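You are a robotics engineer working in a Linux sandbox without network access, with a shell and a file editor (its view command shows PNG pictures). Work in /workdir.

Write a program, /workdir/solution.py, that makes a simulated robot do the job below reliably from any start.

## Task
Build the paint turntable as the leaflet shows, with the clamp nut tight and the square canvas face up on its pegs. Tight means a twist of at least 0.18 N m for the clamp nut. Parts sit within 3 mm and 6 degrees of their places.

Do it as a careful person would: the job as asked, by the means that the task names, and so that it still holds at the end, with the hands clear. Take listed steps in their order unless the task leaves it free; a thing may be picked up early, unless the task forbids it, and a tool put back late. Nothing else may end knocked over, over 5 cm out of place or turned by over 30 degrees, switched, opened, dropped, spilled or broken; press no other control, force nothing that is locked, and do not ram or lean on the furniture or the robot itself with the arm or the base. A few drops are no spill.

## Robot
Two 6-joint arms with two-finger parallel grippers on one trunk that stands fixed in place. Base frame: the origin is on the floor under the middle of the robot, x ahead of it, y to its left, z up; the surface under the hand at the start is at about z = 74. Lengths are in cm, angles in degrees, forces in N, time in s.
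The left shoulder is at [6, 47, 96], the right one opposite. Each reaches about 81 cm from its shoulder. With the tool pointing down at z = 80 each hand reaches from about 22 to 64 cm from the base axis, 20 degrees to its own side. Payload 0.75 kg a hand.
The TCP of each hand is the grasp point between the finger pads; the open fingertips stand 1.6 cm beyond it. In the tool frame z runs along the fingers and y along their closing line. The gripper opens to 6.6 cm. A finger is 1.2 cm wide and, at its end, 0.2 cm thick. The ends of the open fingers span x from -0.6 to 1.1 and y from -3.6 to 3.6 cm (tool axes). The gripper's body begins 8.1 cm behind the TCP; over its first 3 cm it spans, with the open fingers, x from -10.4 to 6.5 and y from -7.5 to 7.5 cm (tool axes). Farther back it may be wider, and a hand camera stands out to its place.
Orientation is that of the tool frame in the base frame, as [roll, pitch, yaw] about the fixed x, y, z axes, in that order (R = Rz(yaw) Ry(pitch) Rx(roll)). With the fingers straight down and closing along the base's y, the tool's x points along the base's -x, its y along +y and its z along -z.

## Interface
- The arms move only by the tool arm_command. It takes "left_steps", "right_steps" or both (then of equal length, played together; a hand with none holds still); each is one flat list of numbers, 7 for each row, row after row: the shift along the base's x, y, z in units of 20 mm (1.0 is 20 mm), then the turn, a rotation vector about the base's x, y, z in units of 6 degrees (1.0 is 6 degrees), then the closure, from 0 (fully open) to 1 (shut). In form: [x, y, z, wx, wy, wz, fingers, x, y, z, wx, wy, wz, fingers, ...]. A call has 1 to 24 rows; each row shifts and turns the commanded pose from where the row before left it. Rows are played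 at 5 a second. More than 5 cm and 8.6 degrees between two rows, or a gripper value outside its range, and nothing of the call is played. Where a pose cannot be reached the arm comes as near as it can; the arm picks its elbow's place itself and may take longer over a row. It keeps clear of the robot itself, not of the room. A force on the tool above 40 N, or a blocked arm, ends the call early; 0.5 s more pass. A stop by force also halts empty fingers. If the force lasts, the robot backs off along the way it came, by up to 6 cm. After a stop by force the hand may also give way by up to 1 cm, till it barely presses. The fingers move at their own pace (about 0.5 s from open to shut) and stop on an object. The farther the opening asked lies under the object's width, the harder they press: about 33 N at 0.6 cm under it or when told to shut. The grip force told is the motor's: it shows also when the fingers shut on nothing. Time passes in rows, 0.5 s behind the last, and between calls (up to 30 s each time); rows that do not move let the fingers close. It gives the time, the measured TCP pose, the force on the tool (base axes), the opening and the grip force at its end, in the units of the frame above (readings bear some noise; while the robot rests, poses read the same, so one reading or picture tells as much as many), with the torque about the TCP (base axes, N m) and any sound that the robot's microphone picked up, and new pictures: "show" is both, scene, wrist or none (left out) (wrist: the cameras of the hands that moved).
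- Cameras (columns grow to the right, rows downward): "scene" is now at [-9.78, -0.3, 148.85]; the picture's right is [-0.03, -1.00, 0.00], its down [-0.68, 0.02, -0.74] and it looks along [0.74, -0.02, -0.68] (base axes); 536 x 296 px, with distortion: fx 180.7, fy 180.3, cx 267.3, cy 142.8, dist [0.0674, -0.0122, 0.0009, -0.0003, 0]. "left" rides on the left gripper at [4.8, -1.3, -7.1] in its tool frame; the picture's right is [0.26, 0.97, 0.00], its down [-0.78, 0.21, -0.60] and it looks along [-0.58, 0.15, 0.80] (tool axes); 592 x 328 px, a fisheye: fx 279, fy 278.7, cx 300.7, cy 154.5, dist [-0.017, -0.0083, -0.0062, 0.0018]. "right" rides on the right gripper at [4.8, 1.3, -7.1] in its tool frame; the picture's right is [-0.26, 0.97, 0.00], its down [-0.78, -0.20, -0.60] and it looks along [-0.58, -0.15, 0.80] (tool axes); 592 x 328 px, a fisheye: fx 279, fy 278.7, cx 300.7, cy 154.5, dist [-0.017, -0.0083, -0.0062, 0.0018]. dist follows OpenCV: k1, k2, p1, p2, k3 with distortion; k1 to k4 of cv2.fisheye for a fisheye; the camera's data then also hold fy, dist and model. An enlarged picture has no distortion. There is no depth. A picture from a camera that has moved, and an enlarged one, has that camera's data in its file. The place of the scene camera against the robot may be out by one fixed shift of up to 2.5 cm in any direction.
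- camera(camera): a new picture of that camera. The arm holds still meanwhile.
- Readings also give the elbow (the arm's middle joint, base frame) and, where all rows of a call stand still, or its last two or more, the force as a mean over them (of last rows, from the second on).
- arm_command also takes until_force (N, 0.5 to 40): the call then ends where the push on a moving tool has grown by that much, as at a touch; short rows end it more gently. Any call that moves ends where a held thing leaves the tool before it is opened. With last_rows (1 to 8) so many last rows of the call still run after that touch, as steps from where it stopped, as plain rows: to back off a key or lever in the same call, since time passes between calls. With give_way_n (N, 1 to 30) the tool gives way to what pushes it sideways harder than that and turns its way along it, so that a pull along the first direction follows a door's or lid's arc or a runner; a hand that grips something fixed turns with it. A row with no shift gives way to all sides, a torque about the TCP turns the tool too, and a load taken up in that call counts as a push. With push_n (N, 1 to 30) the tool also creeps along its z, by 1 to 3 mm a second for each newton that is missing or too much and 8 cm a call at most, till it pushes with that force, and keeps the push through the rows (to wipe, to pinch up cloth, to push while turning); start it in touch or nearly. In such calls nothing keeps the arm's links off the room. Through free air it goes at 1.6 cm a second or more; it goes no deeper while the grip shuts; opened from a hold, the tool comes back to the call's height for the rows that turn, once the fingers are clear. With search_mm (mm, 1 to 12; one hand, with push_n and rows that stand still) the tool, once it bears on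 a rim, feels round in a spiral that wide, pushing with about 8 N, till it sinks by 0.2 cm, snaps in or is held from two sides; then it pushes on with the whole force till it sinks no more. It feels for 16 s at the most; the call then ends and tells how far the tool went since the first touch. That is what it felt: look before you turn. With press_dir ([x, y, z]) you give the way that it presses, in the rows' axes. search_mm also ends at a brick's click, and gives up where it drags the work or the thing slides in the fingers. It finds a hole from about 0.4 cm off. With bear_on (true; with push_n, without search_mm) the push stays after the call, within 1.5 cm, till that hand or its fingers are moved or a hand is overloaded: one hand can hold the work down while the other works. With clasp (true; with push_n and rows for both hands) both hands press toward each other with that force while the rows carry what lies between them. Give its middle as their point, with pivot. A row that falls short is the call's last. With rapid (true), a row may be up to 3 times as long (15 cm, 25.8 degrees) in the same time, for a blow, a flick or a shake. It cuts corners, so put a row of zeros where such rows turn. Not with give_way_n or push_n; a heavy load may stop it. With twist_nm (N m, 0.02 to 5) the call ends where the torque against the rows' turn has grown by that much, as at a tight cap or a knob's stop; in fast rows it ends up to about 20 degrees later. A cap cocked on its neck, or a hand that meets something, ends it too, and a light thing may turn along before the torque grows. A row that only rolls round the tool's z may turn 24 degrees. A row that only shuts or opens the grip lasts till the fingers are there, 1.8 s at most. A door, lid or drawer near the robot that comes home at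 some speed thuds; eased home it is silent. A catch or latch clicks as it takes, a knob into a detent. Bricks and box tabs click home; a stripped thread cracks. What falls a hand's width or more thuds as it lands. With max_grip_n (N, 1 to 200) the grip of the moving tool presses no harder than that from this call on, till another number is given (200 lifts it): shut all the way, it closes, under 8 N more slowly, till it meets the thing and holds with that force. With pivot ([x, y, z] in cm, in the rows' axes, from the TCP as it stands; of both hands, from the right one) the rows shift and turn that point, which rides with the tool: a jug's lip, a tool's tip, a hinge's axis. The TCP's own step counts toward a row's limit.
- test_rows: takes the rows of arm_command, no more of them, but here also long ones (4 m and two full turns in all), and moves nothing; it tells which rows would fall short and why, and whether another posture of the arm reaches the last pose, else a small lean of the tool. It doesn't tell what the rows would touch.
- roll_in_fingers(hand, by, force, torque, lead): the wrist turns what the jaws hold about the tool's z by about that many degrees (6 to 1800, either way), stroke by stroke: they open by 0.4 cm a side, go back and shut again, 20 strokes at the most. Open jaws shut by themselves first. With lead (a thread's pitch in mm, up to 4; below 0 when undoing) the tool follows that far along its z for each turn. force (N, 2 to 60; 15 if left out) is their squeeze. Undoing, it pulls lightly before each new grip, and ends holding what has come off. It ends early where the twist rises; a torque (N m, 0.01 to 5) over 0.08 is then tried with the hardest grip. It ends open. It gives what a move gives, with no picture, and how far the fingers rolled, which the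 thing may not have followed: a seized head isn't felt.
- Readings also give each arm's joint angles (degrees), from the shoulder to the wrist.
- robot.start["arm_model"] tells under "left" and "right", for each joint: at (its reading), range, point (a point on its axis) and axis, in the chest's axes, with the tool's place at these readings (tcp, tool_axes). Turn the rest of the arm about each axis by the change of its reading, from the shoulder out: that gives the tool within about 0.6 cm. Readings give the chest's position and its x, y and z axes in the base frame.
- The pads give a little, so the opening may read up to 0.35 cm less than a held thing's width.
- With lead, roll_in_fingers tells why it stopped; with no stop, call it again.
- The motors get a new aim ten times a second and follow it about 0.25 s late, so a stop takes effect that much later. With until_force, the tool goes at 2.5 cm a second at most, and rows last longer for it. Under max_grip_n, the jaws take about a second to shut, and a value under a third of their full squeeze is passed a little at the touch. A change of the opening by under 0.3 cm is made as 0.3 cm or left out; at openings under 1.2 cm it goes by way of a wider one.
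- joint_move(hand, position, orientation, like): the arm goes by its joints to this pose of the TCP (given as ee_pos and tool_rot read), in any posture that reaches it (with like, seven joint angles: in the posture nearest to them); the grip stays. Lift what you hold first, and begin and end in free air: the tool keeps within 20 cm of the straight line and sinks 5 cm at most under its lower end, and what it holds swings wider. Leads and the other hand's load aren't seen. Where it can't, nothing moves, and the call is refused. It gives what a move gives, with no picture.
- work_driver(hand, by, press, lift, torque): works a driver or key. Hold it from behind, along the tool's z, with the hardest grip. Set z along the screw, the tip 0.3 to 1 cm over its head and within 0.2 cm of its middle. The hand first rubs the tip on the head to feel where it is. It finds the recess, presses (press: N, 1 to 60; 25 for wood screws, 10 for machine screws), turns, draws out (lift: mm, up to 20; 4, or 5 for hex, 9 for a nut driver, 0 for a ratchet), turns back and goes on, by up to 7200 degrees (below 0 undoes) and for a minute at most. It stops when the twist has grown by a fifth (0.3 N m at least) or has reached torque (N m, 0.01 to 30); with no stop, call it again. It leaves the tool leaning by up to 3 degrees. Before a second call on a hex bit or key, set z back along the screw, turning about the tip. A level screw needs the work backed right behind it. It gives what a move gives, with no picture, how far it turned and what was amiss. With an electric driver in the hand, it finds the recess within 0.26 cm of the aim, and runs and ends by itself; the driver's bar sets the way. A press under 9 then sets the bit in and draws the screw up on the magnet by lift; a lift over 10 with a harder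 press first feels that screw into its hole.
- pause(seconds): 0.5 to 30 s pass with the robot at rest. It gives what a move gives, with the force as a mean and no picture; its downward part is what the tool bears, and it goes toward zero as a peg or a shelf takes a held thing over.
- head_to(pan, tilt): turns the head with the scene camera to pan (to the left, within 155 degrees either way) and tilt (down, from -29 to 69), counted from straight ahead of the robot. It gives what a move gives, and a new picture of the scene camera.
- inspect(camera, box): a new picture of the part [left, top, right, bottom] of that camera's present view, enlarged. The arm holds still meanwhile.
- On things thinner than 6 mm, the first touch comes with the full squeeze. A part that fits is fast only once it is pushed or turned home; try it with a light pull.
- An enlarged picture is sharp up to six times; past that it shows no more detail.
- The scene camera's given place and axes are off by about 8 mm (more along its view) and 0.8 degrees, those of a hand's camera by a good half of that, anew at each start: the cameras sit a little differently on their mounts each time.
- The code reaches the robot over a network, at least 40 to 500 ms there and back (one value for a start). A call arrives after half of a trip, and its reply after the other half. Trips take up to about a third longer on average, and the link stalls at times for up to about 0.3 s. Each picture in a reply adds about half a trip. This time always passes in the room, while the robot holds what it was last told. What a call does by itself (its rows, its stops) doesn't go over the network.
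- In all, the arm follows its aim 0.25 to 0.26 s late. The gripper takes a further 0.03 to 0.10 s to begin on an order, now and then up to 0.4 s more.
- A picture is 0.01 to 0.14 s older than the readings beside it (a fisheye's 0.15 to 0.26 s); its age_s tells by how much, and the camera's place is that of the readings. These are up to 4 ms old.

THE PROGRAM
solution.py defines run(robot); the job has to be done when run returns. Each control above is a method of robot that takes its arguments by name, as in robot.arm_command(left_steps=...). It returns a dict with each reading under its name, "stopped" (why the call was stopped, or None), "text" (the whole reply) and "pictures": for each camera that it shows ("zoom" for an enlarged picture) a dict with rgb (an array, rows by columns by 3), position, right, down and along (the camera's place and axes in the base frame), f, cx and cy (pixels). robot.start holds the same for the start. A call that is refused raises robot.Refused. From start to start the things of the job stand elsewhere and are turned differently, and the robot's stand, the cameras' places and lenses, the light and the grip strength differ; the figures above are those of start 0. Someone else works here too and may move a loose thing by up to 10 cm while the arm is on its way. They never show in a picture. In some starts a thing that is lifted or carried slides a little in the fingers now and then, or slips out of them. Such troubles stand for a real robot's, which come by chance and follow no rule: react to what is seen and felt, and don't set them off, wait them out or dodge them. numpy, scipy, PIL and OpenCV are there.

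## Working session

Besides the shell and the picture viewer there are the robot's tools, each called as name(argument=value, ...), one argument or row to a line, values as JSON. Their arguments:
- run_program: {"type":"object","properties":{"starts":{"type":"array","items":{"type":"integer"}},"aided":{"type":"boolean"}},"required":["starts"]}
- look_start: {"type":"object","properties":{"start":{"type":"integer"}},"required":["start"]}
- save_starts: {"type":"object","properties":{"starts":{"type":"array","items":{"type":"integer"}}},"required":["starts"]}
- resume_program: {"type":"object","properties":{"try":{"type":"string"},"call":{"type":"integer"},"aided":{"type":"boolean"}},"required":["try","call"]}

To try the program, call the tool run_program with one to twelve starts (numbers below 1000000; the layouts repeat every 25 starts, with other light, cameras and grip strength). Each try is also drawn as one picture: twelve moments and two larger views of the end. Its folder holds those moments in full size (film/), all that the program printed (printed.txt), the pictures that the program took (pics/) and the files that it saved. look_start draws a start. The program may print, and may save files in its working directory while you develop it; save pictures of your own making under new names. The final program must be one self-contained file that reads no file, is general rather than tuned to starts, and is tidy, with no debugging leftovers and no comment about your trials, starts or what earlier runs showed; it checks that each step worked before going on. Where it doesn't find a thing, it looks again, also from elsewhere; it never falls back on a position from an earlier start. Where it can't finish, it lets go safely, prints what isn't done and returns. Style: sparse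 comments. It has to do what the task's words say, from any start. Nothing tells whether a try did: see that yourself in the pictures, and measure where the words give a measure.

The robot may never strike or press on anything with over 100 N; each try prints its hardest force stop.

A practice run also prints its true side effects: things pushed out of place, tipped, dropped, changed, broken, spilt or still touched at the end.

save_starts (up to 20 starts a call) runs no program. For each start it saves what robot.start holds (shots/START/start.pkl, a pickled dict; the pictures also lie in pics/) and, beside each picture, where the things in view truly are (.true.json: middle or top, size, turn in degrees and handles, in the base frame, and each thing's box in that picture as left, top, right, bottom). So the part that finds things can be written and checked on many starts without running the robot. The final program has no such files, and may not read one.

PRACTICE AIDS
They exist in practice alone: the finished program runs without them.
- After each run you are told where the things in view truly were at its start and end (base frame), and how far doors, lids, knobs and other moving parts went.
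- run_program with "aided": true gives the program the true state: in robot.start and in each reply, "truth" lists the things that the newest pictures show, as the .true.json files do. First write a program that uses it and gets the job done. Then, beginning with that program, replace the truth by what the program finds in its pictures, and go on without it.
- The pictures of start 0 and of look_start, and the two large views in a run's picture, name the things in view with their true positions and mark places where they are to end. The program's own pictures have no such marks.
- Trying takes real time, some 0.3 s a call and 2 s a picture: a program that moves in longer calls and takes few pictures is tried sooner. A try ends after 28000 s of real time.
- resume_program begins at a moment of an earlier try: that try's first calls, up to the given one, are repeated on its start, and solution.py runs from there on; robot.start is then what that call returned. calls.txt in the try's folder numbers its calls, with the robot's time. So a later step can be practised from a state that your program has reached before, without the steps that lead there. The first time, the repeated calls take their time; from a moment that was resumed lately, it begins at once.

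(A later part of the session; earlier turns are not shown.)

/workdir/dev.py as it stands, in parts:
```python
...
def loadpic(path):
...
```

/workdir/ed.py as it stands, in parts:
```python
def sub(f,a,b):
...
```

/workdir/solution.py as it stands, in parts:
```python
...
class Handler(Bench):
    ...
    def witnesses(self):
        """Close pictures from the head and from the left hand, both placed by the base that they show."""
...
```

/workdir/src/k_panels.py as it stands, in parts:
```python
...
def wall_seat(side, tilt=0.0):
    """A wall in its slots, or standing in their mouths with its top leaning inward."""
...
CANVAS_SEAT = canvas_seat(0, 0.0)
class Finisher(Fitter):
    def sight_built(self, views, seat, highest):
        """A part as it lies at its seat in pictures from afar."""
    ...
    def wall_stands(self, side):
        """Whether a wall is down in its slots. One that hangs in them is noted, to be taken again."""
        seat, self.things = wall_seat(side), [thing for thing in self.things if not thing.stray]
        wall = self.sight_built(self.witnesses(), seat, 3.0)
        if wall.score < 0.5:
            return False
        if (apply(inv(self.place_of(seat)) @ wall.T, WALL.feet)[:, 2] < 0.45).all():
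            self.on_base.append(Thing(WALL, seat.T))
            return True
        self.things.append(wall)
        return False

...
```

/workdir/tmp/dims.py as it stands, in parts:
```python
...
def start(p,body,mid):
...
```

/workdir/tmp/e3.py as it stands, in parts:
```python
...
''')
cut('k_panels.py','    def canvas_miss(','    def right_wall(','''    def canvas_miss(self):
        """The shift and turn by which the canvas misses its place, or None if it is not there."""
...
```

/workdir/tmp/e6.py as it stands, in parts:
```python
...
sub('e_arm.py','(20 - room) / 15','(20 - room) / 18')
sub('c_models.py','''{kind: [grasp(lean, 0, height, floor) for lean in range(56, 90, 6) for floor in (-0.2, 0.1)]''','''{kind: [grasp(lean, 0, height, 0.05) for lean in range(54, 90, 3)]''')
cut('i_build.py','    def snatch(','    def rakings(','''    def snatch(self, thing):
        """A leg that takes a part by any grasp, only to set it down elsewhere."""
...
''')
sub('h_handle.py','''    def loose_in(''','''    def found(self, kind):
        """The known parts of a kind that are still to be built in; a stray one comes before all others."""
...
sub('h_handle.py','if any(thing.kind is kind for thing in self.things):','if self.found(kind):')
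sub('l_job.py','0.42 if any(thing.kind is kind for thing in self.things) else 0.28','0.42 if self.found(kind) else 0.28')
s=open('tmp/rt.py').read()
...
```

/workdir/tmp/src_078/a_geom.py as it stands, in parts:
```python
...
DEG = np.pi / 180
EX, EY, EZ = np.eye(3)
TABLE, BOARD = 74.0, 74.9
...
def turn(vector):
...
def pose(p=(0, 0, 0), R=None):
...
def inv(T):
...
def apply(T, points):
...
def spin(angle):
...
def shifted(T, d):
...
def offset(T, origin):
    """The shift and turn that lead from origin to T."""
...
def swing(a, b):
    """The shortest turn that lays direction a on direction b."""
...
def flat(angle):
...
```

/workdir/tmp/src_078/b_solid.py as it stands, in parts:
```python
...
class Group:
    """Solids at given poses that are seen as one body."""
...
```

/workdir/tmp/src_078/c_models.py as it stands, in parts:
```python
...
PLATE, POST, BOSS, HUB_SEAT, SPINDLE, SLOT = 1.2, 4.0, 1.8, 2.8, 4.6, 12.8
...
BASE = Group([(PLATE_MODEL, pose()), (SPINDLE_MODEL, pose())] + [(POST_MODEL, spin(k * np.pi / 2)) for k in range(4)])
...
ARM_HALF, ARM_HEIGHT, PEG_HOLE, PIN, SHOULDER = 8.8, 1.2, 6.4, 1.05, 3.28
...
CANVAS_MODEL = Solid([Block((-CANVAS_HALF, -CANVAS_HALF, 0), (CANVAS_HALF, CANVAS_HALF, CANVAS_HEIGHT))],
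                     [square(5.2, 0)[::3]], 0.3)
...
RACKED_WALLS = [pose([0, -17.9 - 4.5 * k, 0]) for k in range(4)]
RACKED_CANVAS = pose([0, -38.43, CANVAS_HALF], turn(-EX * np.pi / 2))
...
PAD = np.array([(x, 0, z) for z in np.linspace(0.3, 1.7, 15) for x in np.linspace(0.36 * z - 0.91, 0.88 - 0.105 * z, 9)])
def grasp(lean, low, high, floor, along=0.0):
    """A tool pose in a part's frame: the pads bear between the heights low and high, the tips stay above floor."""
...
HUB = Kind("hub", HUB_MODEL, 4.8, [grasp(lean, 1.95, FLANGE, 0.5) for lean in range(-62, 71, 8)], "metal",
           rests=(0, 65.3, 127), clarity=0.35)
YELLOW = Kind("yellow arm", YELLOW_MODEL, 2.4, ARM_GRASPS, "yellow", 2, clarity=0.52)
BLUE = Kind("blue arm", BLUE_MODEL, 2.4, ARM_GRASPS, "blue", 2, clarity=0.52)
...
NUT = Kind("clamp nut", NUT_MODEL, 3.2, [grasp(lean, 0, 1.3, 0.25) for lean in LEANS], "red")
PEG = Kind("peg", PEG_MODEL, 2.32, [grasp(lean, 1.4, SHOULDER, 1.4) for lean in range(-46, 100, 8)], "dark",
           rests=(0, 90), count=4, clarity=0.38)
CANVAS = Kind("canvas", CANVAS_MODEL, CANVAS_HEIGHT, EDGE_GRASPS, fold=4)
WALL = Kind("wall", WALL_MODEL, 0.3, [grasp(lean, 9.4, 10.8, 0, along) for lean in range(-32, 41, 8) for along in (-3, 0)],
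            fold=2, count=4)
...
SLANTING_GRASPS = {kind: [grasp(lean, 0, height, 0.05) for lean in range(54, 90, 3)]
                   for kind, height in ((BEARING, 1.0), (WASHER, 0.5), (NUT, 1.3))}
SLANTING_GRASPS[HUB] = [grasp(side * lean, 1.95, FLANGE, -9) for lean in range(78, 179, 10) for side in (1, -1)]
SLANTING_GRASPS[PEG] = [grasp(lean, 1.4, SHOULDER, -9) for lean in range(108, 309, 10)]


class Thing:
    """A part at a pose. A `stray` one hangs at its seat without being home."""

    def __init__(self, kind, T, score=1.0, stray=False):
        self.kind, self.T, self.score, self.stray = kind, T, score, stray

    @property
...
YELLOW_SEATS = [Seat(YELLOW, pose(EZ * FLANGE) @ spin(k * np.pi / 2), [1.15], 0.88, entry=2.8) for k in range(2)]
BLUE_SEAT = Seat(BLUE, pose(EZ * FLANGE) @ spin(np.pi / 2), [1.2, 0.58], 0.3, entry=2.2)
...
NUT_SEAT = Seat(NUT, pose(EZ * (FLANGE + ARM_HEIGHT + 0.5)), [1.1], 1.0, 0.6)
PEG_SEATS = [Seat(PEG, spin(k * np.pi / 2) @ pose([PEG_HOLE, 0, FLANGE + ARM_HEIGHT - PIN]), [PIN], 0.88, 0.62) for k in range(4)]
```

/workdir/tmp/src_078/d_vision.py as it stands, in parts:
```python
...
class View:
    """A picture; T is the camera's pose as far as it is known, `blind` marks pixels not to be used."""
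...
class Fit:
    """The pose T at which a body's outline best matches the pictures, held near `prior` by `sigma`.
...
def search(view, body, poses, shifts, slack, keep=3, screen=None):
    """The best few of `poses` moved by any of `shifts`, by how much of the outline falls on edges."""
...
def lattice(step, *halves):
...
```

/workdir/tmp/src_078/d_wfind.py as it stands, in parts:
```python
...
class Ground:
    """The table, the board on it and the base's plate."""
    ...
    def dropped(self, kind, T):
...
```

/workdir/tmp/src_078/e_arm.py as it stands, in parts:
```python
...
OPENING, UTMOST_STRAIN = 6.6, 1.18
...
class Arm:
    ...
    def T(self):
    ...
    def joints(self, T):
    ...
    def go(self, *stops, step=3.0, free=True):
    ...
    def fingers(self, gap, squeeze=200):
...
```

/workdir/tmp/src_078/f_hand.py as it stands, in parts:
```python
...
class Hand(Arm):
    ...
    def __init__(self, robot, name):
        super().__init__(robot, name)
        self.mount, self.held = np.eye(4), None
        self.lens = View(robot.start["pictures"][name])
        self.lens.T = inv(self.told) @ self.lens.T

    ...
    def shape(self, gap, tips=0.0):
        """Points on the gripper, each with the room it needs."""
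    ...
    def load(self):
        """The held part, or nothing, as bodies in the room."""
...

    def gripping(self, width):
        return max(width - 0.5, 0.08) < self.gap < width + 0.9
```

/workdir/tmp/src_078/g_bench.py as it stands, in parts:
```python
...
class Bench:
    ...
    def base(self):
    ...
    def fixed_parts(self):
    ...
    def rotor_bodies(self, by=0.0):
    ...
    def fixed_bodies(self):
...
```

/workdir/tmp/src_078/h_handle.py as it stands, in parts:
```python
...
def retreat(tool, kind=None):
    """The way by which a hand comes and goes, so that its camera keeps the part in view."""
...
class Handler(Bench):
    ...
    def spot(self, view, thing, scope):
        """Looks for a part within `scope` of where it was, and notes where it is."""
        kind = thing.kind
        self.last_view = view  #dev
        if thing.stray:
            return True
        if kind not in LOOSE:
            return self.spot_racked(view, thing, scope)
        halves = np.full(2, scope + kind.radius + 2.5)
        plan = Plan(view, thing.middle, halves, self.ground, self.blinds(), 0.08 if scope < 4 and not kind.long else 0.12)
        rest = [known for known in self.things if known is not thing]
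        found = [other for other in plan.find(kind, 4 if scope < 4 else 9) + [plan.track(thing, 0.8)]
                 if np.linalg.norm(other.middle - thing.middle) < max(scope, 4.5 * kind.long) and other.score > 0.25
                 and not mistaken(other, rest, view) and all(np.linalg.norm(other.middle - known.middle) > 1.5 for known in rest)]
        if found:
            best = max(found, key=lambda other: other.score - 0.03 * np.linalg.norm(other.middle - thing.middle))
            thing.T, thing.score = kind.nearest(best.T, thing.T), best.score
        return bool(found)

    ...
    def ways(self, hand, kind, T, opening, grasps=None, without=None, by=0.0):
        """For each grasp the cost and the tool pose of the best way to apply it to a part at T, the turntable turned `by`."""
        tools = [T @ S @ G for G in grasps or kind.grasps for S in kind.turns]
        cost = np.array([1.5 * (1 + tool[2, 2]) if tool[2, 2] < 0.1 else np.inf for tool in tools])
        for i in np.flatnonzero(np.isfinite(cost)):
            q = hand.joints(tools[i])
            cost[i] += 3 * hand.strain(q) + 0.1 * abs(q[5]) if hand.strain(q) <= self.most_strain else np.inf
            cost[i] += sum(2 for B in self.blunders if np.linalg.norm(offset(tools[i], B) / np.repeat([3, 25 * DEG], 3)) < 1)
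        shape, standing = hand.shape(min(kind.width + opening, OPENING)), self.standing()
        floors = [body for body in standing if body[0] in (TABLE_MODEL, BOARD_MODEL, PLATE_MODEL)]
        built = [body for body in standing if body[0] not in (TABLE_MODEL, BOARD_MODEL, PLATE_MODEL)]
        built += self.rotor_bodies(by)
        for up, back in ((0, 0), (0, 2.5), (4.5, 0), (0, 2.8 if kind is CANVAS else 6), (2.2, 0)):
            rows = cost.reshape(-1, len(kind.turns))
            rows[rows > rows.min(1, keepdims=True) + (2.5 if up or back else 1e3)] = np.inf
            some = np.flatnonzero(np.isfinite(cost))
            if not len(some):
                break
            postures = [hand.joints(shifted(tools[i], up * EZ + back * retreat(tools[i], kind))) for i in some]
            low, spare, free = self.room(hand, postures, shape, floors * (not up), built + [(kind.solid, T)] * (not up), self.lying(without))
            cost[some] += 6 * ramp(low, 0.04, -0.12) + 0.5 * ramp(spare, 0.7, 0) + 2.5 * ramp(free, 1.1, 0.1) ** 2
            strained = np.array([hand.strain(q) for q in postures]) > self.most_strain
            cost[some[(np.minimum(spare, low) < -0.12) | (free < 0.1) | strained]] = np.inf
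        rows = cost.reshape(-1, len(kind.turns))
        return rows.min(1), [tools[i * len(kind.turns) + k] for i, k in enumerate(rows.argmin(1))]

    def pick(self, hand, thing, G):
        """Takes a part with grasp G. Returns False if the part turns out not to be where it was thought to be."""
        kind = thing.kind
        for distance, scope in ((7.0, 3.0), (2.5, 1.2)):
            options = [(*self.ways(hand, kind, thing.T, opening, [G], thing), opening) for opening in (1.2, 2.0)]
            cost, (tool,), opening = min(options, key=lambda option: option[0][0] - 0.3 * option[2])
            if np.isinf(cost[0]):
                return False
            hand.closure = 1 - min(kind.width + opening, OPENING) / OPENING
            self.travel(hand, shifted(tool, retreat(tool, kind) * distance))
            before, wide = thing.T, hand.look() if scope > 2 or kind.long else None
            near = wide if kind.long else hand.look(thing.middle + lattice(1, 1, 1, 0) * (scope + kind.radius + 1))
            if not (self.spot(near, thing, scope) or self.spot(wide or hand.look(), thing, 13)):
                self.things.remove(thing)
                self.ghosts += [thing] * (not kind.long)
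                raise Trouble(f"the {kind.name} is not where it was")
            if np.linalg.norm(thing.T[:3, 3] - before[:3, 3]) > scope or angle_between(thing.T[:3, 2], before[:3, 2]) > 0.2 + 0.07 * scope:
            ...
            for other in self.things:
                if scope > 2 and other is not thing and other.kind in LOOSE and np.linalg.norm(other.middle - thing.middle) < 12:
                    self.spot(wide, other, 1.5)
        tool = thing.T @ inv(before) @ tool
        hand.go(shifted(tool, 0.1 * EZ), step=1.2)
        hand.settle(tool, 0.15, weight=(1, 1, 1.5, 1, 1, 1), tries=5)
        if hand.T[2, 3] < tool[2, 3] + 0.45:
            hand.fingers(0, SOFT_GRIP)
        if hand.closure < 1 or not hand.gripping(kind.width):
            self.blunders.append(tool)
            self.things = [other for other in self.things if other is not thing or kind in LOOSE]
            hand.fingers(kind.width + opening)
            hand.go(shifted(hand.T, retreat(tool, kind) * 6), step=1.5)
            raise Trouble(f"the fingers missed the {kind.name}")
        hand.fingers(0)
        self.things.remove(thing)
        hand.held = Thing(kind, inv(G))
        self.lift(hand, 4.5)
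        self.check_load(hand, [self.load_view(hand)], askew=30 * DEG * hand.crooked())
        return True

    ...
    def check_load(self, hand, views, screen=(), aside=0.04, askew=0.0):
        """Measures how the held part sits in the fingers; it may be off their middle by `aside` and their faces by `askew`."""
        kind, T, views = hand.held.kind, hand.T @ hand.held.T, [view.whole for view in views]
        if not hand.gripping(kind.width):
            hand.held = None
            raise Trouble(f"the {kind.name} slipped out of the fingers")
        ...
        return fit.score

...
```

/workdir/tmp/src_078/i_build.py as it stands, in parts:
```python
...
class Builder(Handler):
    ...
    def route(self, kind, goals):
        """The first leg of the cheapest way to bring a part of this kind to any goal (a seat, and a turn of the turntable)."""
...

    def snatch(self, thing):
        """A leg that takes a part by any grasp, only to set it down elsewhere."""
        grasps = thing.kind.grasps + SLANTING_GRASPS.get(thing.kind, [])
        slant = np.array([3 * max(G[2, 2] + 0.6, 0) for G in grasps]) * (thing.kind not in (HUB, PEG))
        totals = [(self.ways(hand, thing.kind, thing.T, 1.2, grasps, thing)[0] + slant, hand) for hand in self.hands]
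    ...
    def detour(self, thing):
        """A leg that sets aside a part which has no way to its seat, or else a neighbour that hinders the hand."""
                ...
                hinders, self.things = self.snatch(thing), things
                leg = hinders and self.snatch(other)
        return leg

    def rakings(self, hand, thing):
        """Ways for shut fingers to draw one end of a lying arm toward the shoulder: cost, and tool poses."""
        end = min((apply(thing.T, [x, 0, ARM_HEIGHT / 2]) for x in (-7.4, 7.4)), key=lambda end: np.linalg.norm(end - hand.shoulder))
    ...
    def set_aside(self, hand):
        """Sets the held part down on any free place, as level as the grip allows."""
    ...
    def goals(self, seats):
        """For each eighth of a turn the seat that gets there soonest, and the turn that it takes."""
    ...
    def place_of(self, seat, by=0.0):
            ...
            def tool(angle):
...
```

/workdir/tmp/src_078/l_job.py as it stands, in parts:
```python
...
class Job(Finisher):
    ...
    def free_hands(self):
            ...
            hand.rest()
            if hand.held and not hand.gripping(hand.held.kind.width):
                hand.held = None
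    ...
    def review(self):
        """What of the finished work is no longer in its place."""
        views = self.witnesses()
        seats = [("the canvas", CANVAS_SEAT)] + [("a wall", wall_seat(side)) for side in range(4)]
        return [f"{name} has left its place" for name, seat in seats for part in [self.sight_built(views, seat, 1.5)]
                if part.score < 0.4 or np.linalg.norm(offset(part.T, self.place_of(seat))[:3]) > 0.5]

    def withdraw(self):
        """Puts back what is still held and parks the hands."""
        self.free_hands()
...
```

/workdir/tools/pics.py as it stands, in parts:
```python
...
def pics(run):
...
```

View /workdir/tmp/m.png

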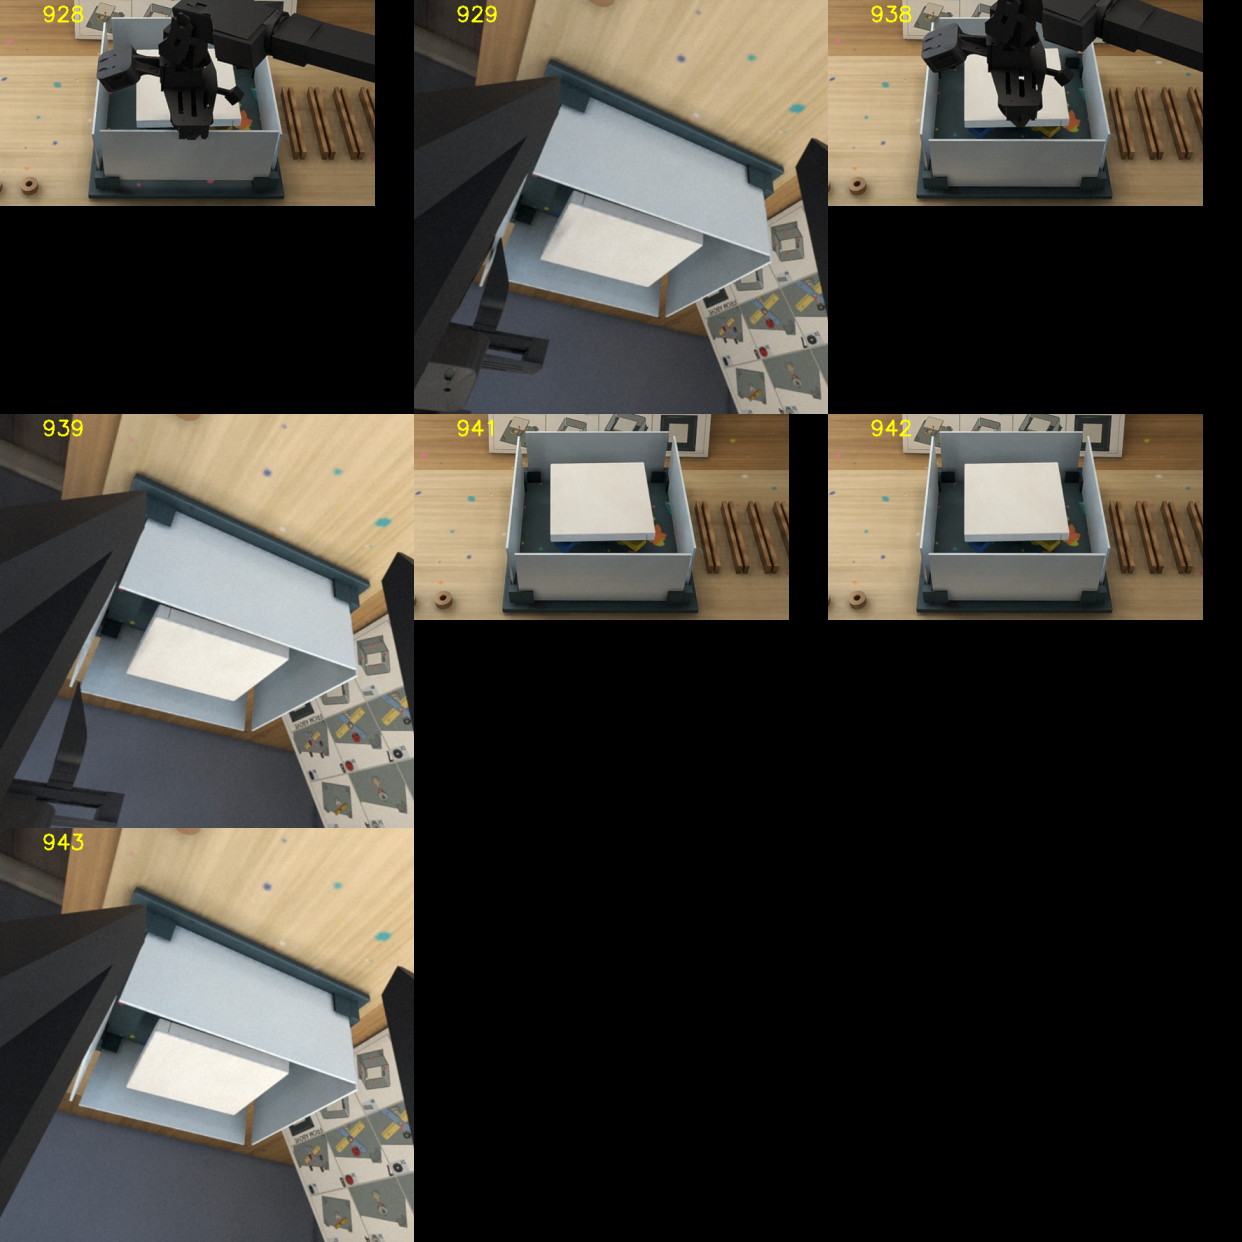

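```bash
cd /workdir && cp -r src tmp/src_079 && python - <<'E'
from ed import *
sub('c_models.py','''SLANTING_GRASPS[PEG] = [grasp(lean, 1.4, SHOULDER, -9) for lean in range(108, 309, 10)]
''','''SLANTING_GRASPS[PEG] = [grasp(lean, 1.4, SHOULDER, -9) for lean in range(108, 309, 10)]
END_GRASPS = [[face @ grasp(lean, 0, 1.0, 0.25) for lean in (-80, -72, -64, 66, 74, 82, 90)]
              for face in (pose(EZ * PIN, turn(EX * np.pi)), pose(EZ * SHOULDER))]


def span(kind, G):
    """The width between the fingers in a grasp; a peg is thinner at its ends."""
    return 0.78 if any(G is other for grasps in END_GRASPS for other in grasps) else kind.width
''')
sub('f_hand.py','self.mount, self.held = np.eye(4), None','self.mount, self.held, self.span = np.eye(4), None, 0.0')
sub('f_hand.py','''    def gripping(self, width):
        return max(width - 0.5, 0.08) < self.gap < width + 0.9''','''    def gripping(self):
        return max(self.span - 0.5, 0.08) < self.gap < self.span + 0.9''')
sub('h_handle.py','''        tools = [T @ S @ G for G in grasps or kind.grasps for S in kind.turns]
''','''        grasps = grasps or kind.grasps
        tools = [T @ S @ G for G in grasps for S in kind.turns]
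''')
sub('h_handle.py','hand.shape(min(kind.width + opening, OPENING))','hand.shape(min(span(kind, grasps[0]) + opening, OPENING))')
sub('h_handle.py','''        kind = thing.kind
        for distance, scope in''','''        kind, hand.span = thing.kind, span(thing.kind, G)
        for distance, scope in''')
sub('h_handle.py','hand.closure = 1 - min(kind.width + opening, OPENING) / OPENING','hand.closure = 1 - min(hand.span + opening, OPENING) / OPENING')
sub('h_handle.py','if hand.closure < 1 or not hand.gripping(kind.width):','if hand.closure < 1 or not hand.gripping():')
sub('h_handle.py','''            hand.fingers(kind.width + opening)
            hand.go(shifted(hand.T, retreat(tool, kind) * 6)''','''            hand.fingers(hand.span + opening)
            hand.go(shifted(hand.T, retreat(tool, kind) * 6)''')
sub('h_handle.py','        if not hand.gripping(kind.width):','        if not hand.gripping():')
sub('l_job.py','hand.gripping(hand.held.kind.width)','hand.gripping()')
sub('i_build.py','''    def snatch(self, thing):
        """A leg that takes a part by any grasp, only to set it down elsewhere."""
        grasps = thing.kind.grasps + SLANTING_GRASPS.get(thing.kind, [])
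''','''    def snatch(self, thing, grasps=None):
        """A leg that takes a part by any grasp, only to set it down elsewhere."""
        grasps = grasps or thing.kind.grasps + SLANTING_GRASPS.get(thing.kind, [])
''')
sub('i_build.py','''                leg = hinders and self.snatch(other)
        return leg
''','''                leg = hinders and self.snatch(other)
        for grasps in END_GRASPS * (thing.kind is PEG):
            leg = leg or self.snatch(thing, grasps)
        return leg
''')
E
grep -n "def __init__" -A14 src/e_arm.py | head -40; grep -n "def fingers" -A16 src/e_arm.py; ls shots | head -30 | tr '\n' ' '; cat > tmp/endg.py <<'E'
from dev import *
import time,io,contextlib
class R: start=pickle.load(open(sorted(glob.glob('shots/*/start.pkl'))[0],'rb'))
def bench(bx,by):
    b=Job(R); b.ground=Ground(pose([bx,by,BOARD])); b.anchor=b.base; b.leaflet=b.base@pose([26,0,TABLE-BOARD])
    b.things=[Thing(WALL,b.base@T) for T in RACKED_WALLS]+[Thing(CANVAS,b.base@RACKED_CANVAS)]
    b.on_rotor=[Thing(HUB,pose()),Thing(YELLOW,YELLOW_SEATS[0].T),Thing(BLUE,BLUE_SEAT.T),Thing(NUT,NUT_SEAT.T)]
    return b
def lying(b,m,head):
    Rm=swing(EZ,flat(head*DEG)); return Thing(PEG,b.ground.dropped(PEG,pose(np.r_[m,76]-Rm@PEG.middle,Rm)))
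for gs in END_GRASPS:
    for G in gs:
        p=apply(G,PAD); on=p[np.abs(p[:,0])<0.15]; print(np.round(G[:3,2],2),'contact z %.2f..%.2f'%(on[:,2].min(),on[:,2].max()),'tip past axis',apply(G,[[-0.3,0,1.7],[0.7,0,1.7]])[:,0])
b=bench(50.8,-4)
for m,head in [((36.1,23.4),113),((36.1,23.4),-67)]+[(np.array([38.3,25])+2.42*flat(a*DEG)[:2],a+s) for a in (0,45,135,180,200) for s in (90,-90)]+[((50,11.65),0),((50,11.65),180),((35.15,-2),90),((35.15,2),-90)]:
    t=lying(b,m,head); b.things=b.things[:5]+[t]; t0=time.time()
    with contextlib.redirect_stdout(io.StringIO()):
        r=b.route(PEG,b.goals(PEG_SEATS)); leg=r or b.detour(t)
    if leg:
        c,(tool,)=b.ways(leg.hand,PEG,t.T,1.2,[leg.G],t); c2=b.ways(leg.hand,PEG,t.T,2.0,[leg.G],t)[0]
        print(np.round(m,1),head,'route' if r else 'detour',leg.hand.name,span(PEG,leg.G),'z %.1f'%apply(leg.G,[0.2,0,1.1])[2],c,c2,tool[:3,2],'%.1fs'%(time.time()-t0))
        if span(PEG,leg.G)<1:
            h=leg.hand; h.held=Thing(PEG,inv(leg.G)); h.gap=0.6; h.read=h.joints(shifted(tool,4.5*EZ)); b.things=b.things[:5]
            b.put_down=lambda hand,T,tool: print('   put',apply(T,PEG.middle),T[:3,2],tool[:3,2],file=sys.stderr)
            with contextlib.redirect_stdout(io.StringIO()): b.set_aside(h)
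            h.held=None
    else: print(np.round(m,1),head,'NONE')
E
timeout 250 python -u - < tmp/endg.py 2>&1
```

```text
66:    def __init__(self, shoulder):
67-        self.shoulder = shoulder
68-        sag, band, loaded = [0, 0.15, 0.08, 0.26, 0.54, 0], [0.06, 0.39, 0.24, 0.08, 0.12, 0.08], [0, 0.055, 0.025, 0, 0.1, 0]
69-        self.state = np.r_[np.zeros(15), sag, band, loaded]
70-        self.cov = np.diag(np.r_[np.full(6, 0.4), self.PASSING, 0.15 * self.state[15:]] ** 2)
71-
72-    def terms(self, q, way):
73-        weight = 0.125 * jacobian(self.shoulder, q, -14 * EZ)[2]
74-        weight[1] -= 0.09 * (about_y(q[1]) @ UPPER)[0]
75-        J = jacobian(self.shoulder, q)
76-        back = np.linalg.solve(J.T @ J + 1e-3 * np.eye(6), J.T)
77-        twist = back[:, 3:] @ forward(self.shoulder, q)[:3, :3]
78-        way = np.diag(np.broadcast_to(way, 6))
79-        return np.hstack([back[:, :3] / DEG, twist, twist, np.eye(6), np.diag(weight), way, way * np.abs(weight)])
80-
--
108:    def __init__(self, robot, name):
109-        self.robot, self.name, self.side = robot, name, 1 if name == "left" else -1
110-        self.shoulder = np.array([6.0, 47 * self.side, robot.start["chest position"][2]])
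111-        self.zero, self.friction = np.zeros(6), Friction(self.shoulder)
112-        self.closure, self.squeeze = 0.0, 200
113-        self.take(robot.start)
114-        self.aim = self.led(self.read, 0)
115-
116-    def take(self, reply):
117-        """Blends the rounded readings into one set of joint angles."""
118-        told = {key[len(self.name) + 1:]: value for key, value in reply.items() if key.startswith(self.name + "_")}
119-        self.told = pose(told["ee_pos"], Rotation.from_euler("xyz", told["tool_rot"], degrees=True).as_matrix())
120-        q = np.delete(told["joint angles"], 2) * DEG * np.where([1, 0, 0, 1, 0, 1], -self.side, 1)
121-        weight = np.repeat([1 / 0.012, 1 / (0.05 * DEG)], 3)
122-        J = jacobian(self.shoulder, q) * weight[:, None]
206:    def fingers(self, gap, squeeze=200):
207-        self.closure, self.squeeze = float(np.clip(1 - gap / OPENING, 0, 1)), squeeze
208-        self.play([self.aim] * 3)
209-
210-    def rest(self, seconds=0.5):
211-        self.take(self.robot.pause(seconds=seconds))
212-
213-
0 1 10 11 12 13 14 15 16 17 18 19 2 3 4 5 6 7 8 9 [-0.98  0.    0.17] contact z -0.71..0.67 tip past axis [-0.68 -0.85]
[-0.95  0.    0.31] contact z -0.65..0.77 tip past axis [-0.59 -0.89]
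[-0.9   0.    0.44] contact z -0.74..0.75 tip past axis [-0.5  -0.94]
[0.91 0.   0.41] contact z -1.00..0.71 tip past axis [0.81 0.4 ]
[0.96 0.   0.28] contact z -0.78..0.73 tip past axis [0.78 0.5 ]
[0.99 0.   0.14] contact z -0.64..0.78 tip past axis [0.72 0.58]
[ 1. -0. -0.] contact z -0.63..0.74 tip past axis [0.66 0.66]
[-0.98  0.   -0.17] contact z 3.66..5.04 tip past axis [-0.68 -0.85]
[-0.95  0.   -0.31] contact z 3.56..4.98 tip past axis [-0.59 -0.89]
[-0.9   0.   -0.44] contact z 3.58..5.07 tip past axis [-0.5  -0.94]
[ 0.91  0.   -0.41] contact z 3.62..5.33 tip past axis [0.81 0.4 ]
[ 0.96  0.   -0.28] contact z 3.60..5.11 tip past axis [0.78 0.5 ]
[ 0.99  0.   -0.14] contact z 3.55..4.97 tip past axis [0.72 0.58]
[1. 0. 0.] contact z 3.59..4.96 tip past axis [0.66 0.66]
[36.1 23.4] 113 detour left 0.78 z 0.2 [0.39] [0.26] [ 0.13  0.05 -0.99] 0.6s
   put [54.8  30.   76.05] [-0.98 -0.17  0.  ] [ 0.04 -0.25 -0.97]
[36.1 23.4] -67 detour left 0.78 z 0.2 [0.68] [2.55] [-0.07 -0.18 -0.98] 0.4s
   put [54.8  30.   76.05] [-0.34 -0.94  0.  ] [-0.05 -0.13 -0.99]
[40.7 25. ] 90 detour left 0.78 z 0.2 [0.45] [0.4] [ 0.  0. -1.] 0.6s
   put [54.8  30.   76.05] [-0.98 -0.17  0.  ] [ 0.04 -0.25 -0.97]
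[40.7 25. ] -90 detour left 0.78 z -0.0 [0.49] [0.36] [-0.   -0.17 -0.98] 0.6s
   put [40.3   1.5  77.25] [ 0.64 -0.77  0.  ] [ 0.11 -0.13 -0.98]
[40.  26.7] 135 detour left 0.78 z 0.2 [0.38] [0.34] [ 0.  0. -1.] 0.6s
   put [54.8  30.   76.05] [-0.98 -0.17  0.  ] [ 0.04 -0.25 -0.97]
[40.  26.7] -45 detour left 0.78 z 0.2 [2.7] [2.75] [ 0.1  -0.1  -0.99] 0.5s
   put [54.8  30.   76.05] [-0.34 -0.94  0.  ] [-0.05 -0.13 -0.99]
[36.6 26.7] 225 detour left 0.78 z 0.2 [0.58] [0.62] [-0.1  -0.1  -0.99] 0.4s
   put [54.8  30.   76.05] [-0.34 -0.94  0.  ] [-0.05 -0.13 -0.99]
[36.6 26.7] 45 detour left 0.78 z 0.2 [0.5] [0.5] [ 0.19  0.19 -0.96] 0.4s
   put [54.8  30.   76.05] [0.34 0.94 0.  ] [ 0.09  0.26 -0.96]
[35.9 25. ] 270 detour left 0.78 z 0.2 [0.57] [0.53] [-0.  0. -1.] 0.3s
   put [54.8  30.   76.05] [-0.98 -0.17  0.  ] [ 0.04 -0.25 -0.97]
[35.9 25. ] 90 detour left 0.78 z 0.2 [0.44] [0.37] [-0.    0.14 -0.99] 0.4s
   put [54.8  30.   76.05] [-0.34 -0.94  0.  ] [-0.05 -0.13 -0.99]
[36.  24.2] 290 detour left 0.78 z 0.2 [0.6] [0.68] [-0.08 -0.03 -1.  ] 0.3s
   put [54.8  30.   76.05] [-0.98 -0.17  0.  ] [ 0.04 -0.25 -0.97]
[36.  24.2] 110 detour left 0.78 z 0.2 [0.4] [0.37] [ 0.08  0.03 -1.  ] 0.4s
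   put [54.8  30.   76.05] [-0.98 -0.17  0.  ] [ 0.04 -0.25 -0.97]
[50.  11.6] 0 detour left 0.78 z 0.2 [7.35] [inf] [-0.   -0.26 -0.97] 0.2s
   put [54.8  30.   76.05] [-0.98 -0.17  0.  ] [ 0.04 -0.25 -0.97]
[50.  11.6] 180 detour left 0.78 z 0.2 [3.01] [inf] [-0.   -0.5  -0.87] 0.3s
   put [54.8  30.   76.05] [-0.98 -0.17  0.  ] [ 0.04 -0.25 -0.97]
[35.2 -2. ] 90 detour left 0.78 z 0.2 [3.67] [inf] [ 0.5  -0.   -0.87] 0.4s
   put [54.8  30.   76.05] [-0.98 -0.17  0.  ] [ 0.04 -0.25 -0.97]
[35.2  2. ] -90 detour right 0.78 z 0.2 [3.67] [inf] [ 0.5   0.   -0.87] 0.6s
   put [40.3   1.5  77.25] [-0.64  0.77  0.  ] [ 0.2   0.17 -0.97]
```

```bash
cd /workdir && cat > tmp/rev.py <<'E'
from dev import *
from tools.pics import pics
class R: start=pickle.load(open(sorted(glob.glob('shots/*/start.pkl'))[0],'rb'))
for st,bx,by in ((23,50.75,-4.05),(21,50.8,-4),(24,45.8,-9),(103,40.8,-4.1),(22,45.8,-14)):
    p=pics(f'runs/079_start{st}'); ks=sorted(p)[-2:]
    b=Job(R); b.ground=Ground(pose([bx,by,BOARD])); b.anchor=b.base
    b.on_base=[Thing(WALL,wall_seat(k).T) for k in range(4)]
    b.rotor=pose(EZ*HUB_SEAT)@spin(45*DEG)
    b.on_rotor=[Thing(HUB,pose()),Thing(YELLOW,YELLOW_SEATS[0].T),Thing(BLUE,BLUE_SEAT.T),Thing(CANVAS,CANVAS_SEAT.T)]
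    views=[]
    for k,body in zip(ks,(Group(b.fixed_parts()),BASE)):
        v=View(loadpic(p[k])); v.whole=v
        screen=Group(b.rotor_bodies()+(b.fixed_bodies()[len(BASE.members):] if body is BASE else []))
        eye=pose(v.T[:3,3])
        poses=[eye@pose(R=turn(w))@inv(eye)@b.base for w in lattice(3*DEG,*[6.1*DEG*(body is BASE)]*3)]
        full=Group(b.fixed_parts()+[(CANVAS_MODEL,b.rotor@CANVAS_SEAT.T)])
        starts=search(v,full,poses,lattice(0.5,2.5,2.5,2.0),4,6)
        T=max((Fit([v],full,T,[2]*3+[0.05]*3,(12,6,3)) for T in starts),key=lambda f:f.score).T
        v.T=b.base@inv(T)@v.T
        f=Fit([v],body,b.base,[0.4]*3+[0.008]*3,(6,3,3),b.base,screen) if body is BASE else Fit([v],body,b.base,[0.5,0.5,0.01,0.0005,0.0005,0.02],(5,3),screen=screen)
        print(st,k,'%.2f'%f.score,offset(f.T,b.base)[:3]); v.T=b.base@inv(f.T)@v.T; views.append(v)
    for side in range(4):
        s=wall_seat(side)
        print('  ',side,[('%.2f'%w.score,offset(w.T,b.place_of(s))[:3]) for vs in (views,views[:1]) for w in [b.sight_built(vs,s,1.5)]])
E
timeout 200 python -u - < tmp/rev.py 2>&1 | tail -40
```

```text
23 942 0.69 [ 0.  0. -0.]
23 943 0.54 [-0.02  0.03 -0.03]
   0 [('0.90', array([-0.01, -0.05,  0.09])), ('0.93', array([ 0.02, -0.01,  0.08]))]
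   1 [('0.68', array([ 0.  , -0.04,  0.16])), ('0.93', array([-0.01, -0.05,  0.15]))]
   2 [('0.88', array([ 0.06, -0.03,  0.13])), ('0.89', array([-0.07, -0.02,  0.18]))]
   3 [('0.81', array([0.01, 0.06, 0.13])), ('0.84', array([0.  , 0.07, 0.37]))]
21 845 0.70 [0.02 0.01 0.  ]
21 846 0.58 [-0.01  0.01 -0.06]
   0 [('0.90', array([-0.22, -0.08,  0.05])), ('0.93', array([ 0.07, -0.02, -0.07]))]
   1 [('0.81', array([-0.02, -0.1 ,  0.04])), ('0.93', array([ 0.03, -0.09, -0.04]))]
   2 [('0.87', array([0.08, 0.  , 0.21])), ('0.90', array([-0.01, -0.01,  0.01]))]
   3 [('0.80', array([0.01, 0.01, 0.16])), ('0.84', array([0.01, 0.07, 0.14]))]
24 812 0.68 [-0.    0.02  0.  ]
24 813 0.50 [ 0.06 -0.06 -0.06]
   0 [('0.81', array([ 0.08, -0.06,  0.11])), ('0.86', array([ 0.1 , -0.04,  0.17]))]
   1 [('0.51', array([-0.05, -0.02,  0.13])), ('0.90', array([-0.01, -0.03,  0.01]))]
   2 [('0.86', array([-0.2 , -0.02,  0.07])), ('0.85', array([-0.01, -0.01,  0.22]))]
   3 [('0.76', array([ 0.01, -0.  ,  0.13])), ('0.82', array([ 0.  , -0.06,  0.25]))]
103 808 0.73 [-0.    0.01 -0.  ]
103 809 0.41 [ 0.03  0.02 -0.01]
   0 [('0.80', array([ 0.07, -0.06,  0.04])), ('0.89', array([ 0.02, -0.01,  0.22]))]
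   1 [('0.47', array([-0.02, -0.1 ,  0.17])), ('0.90', array([-0.03, -0.1 ,  0.17]))]
   2 [('0.82', array([ 0.12, -0.05,  0.1 ])), ('0.87', array([-0.07, -0.02,  0.29]))]
   3 [('0.85', array([ 0.02, -0.02, -0.01])), ('0.81', array([-0.  , -0.  ,  0.13]))]
22 912 0.69 [ 0.03 -0.    0.  ]
22 913 0.52 [-0.01  0.05 -0.05]
   0 [('0.83', array([ 0.08, -0.02,  0.08])), ('0.87', array([-0.  ,  0.02,  0.1 ]))]
   1 [('0.69', array([-0.01, -0.03, -0.24])), ('0.89', array([-0.  , -0.01,  0.  ]))]
   2 [('0.86', array([-0.02,  0.03,  0.17])), ('0.89', array([-0.01,  0.01,  0.01]))]
   3 [('0.76', array([ 0.  , -0.01,  0.19])), ('0.81', array([0.  , 0.02, 0.33]))]
```

```bash
cd /workdir && python - <<'E'
from ed import *
sub('k_panels.py','''        wall = self.sight_built(self.witnesses(), seat, 3.0)
        if wall.score < 0.5:
            return False
''','''        views = self.witnesses()
        wall = self.sight_built(views, seat, 3.0)
        if wall.score < 0.5:
            wall = self.sight_built(views[:1], seat, 3.0)
            if wall.score < 0.75:
                return False
''')
sub('l_job.py','''        return [f"{name} has left its place" for name, seat in seats for part in [self.sight_built(views, seat, 1.5)]
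                if part.score < 0.4 or np.linalg.norm(offset(part.T, self.place_of(seat))[:3]) > 0.5]
''','''
        def stays(seat, some):
            part = self.sight_built(some, seat, 1.5)
            return part.score > 0.4 and np.linalg.norm(offset(part.T, self.place_of(seat))[:3]) < 0.5

        return [f"{name} has left its place" for name, seat in seats if not (stays(seat, views) or stays(seat, views[:1]))]
''')
E
python build.py && python tools/names.py solution.py | grep -v "unused local" | head; diff tmp/sol_079.py solution.py; python -c "import solution"; cp solution.py tmp/sol_080.py
cat > tmp/rev2.py <<'E'
from dev import *
from tools.pics import pics
class R: start=pickle.load(open(sorted(glob.glob('shots/*/start.pkl'))[0],'rb'))
p=pics('runs/079_start23'); b=Job(R); b.ground=Ground(pose([50.75,-4.05,BOARD])); b.anchor=b.base
b.on_base=[Thing(WALL,wall_seat(k).T) for k in range(4)]; b.rotor=pose(EZ*HUB_SEAT)@spin(45*DEG)
b.on_rotor=[Thing(HUB,pose()),Thing(YELLOW,YELLOW_SEATS[0].T),Thing(BLUE,BLUE_SEAT.T),Thing(CANVAS,CANVAS_SEAT.T)]
v=View(loadpic(p[942])); full=Group(b.fixed_parts()+[(CANVAS_MODEL,b.rotor@CANVAS_SEAT.T)])
T=max((Fit([v],full,T,[2]*3+[0.05]*3,(12,6,3)) for T in search(v,full,[b.base],lattice(0.5,2.5,2.5,2.0),4,6)),key=lambda f:f.score).T
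v.T=b.base@inv(T)@v.T; w=View(loadpic(p[943]))
b.witnesses=lambda:[v,w]
print(b.review(),[b.wall_stands(k) for k in range(4)])
p=pics('runs/079_start20'); b=Job(R); b.ground=Ground(pose([50.8,-4,BOARD])); b.anchor=b.base; b.rotor=pose(EZ*HUB_SEAT)@spin(45*DEG)
v=View(loadpic(p[690])); T=max((Fit([v],BASE,T,[2]*3+[0.05]*3,(12,6,3)) for T in search(v,BASE,[b.base],lattice(0.5,2.5,2.5,2.0),4,6)),key=lambda f:f.score).T
v.T=b.base@inv(T)@v.T
print('no walls:',['%.2f'%b.sight_built([v],wall_seat(k),3.0).score for k in range(4)])
E
timeout 100 python - < tmp/rev2.py
```

```text
2554 lines
unused globals ['POST_MODEL', 'face', 'filled', 'grasp', 'height', 'run']
unused methods []
unused attrs {'grip_force'}
longest line 144
444a445,451
> END_GRASPS = [[face @ grasp(lean, 0, 1.0, 0.25) for lean in (-80, -72, -64, 66, 74, 82, 90)]
>               for face in (pose(EZ * PIN, turn(EX * np.pi)), pose(EZ * SHOULDER))]
> 
> 
> def span(kind, G):
>     """The width between the fingers in a grasp; a peg is thinner at its ends."""
>     return 0.78 if any(G is other for grasps in END_GRASPS for other in grasps) else kind.width
1054c1061
<         self.mount, self.held = np.eye(4), None
---
>         self.mount, self.held, self.span = np.eye(4), None, 0.0
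1136,1137c1143,1144
<     def gripping(self, width):
<         return max(width - 0.5, 0.08) < self.gap < width + 0.9
---
>     def gripping(self):
>         return max(self.span - 0.5, 0.08) < self.gap < self.span + 0.9
1486c1493,1494
<         tools = [T @ S @ G for G in grasps or kind.grasps for S in kind.turns]
---
>         grasps = grasps or kind.grasps
>         tools = [T @ S @ G for G in grasps for S in kind.turns]
1492c1500
<         shape, standing = hand.shape(min(kind.width + opening, OPENING)), self.standing()
---
>         shape, standing = hand.shape(min(span(kind, grasps[0]) + opening, OPENING)), self.standing()
1512c1520
<         kind = thing.kind
---
>         kind, hand.span = thing.kind, span(thing.kind, G)
1518c1526
<             hand.closure = 1 - min(kind.width + opening, OPENING) / OPENING
---
>             hand.closure = 1 - min(hand.span + opening, OPENING) / OPENING
1536c1544
<         if hand.closure < 1 or not hand.gripping(kind.width):
---
>         if hand.closure < 1 or not hand.gripping():
1539c1547
<             hand.fingers(kind.width + opening)
---
>             hand.fingers(hand.span + opening)
1578c1586
<         if not hand.gripping(kind.width):
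---
>         if not hand.gripping():
1782c1790
<     def snatch(self, thing):
---
>     def snatch(self, thing, grasps=None):
1784c1792
<         grasps = thing.kind.grasps + SLANTING_GRASPS.get(thing.kind, [])
---
>         grasps = grasps or thing.kind.grasps + SLANTING_GRASPS.get(thing.kind, [])
1798a1807,1808
>         for grasps in END_GRASPS * (thing.kind is PEG):
>             leg = leg or self.snatch(thing, grasps)
2329c2339,2340
<         wall = self.sight_built(self.witnesses(), seat, 3.0)
---
>         views = self.witnesses()
>         wall = self.sight_built(views, seat, 3.0)
2331c2342,2344
<             return False
---
>             wall = self.sight_built(views[:1], seat, 3.0)
>             if wall.score < 0.75:
>                 return False
2457c2470
<             if hand.held and not hand.gripping(hand.held.kind.width):
---
>             if hand.held and not hand.gripping():
2515,2516c2528,2533
<         return [f"{name} has left its place" for name, seat in seats for part in [self.sight_built(views, seat, 1.5)]
<                 if part.score < 0.4 or np.linalg.norm(offset(part.T, self.place_of(seat))[:3]) > 0.5]
---
> 
>         def stays(seat, some):
>             part = self.sight_built(some, seat, 1.5)
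>             return part.score > 0.4 and np.linalg.norm(offset(part.T, self.place_of(seat))[:3]) < 0.5
> 
>         return [f"{name} has left its place" for name, seat in seats if not (stays(seat, views) or stays(seat, views[:1]))]
[] [True, True, True, False]
no walls: ['0.31', '0.20', '0.20', '0.37']
```

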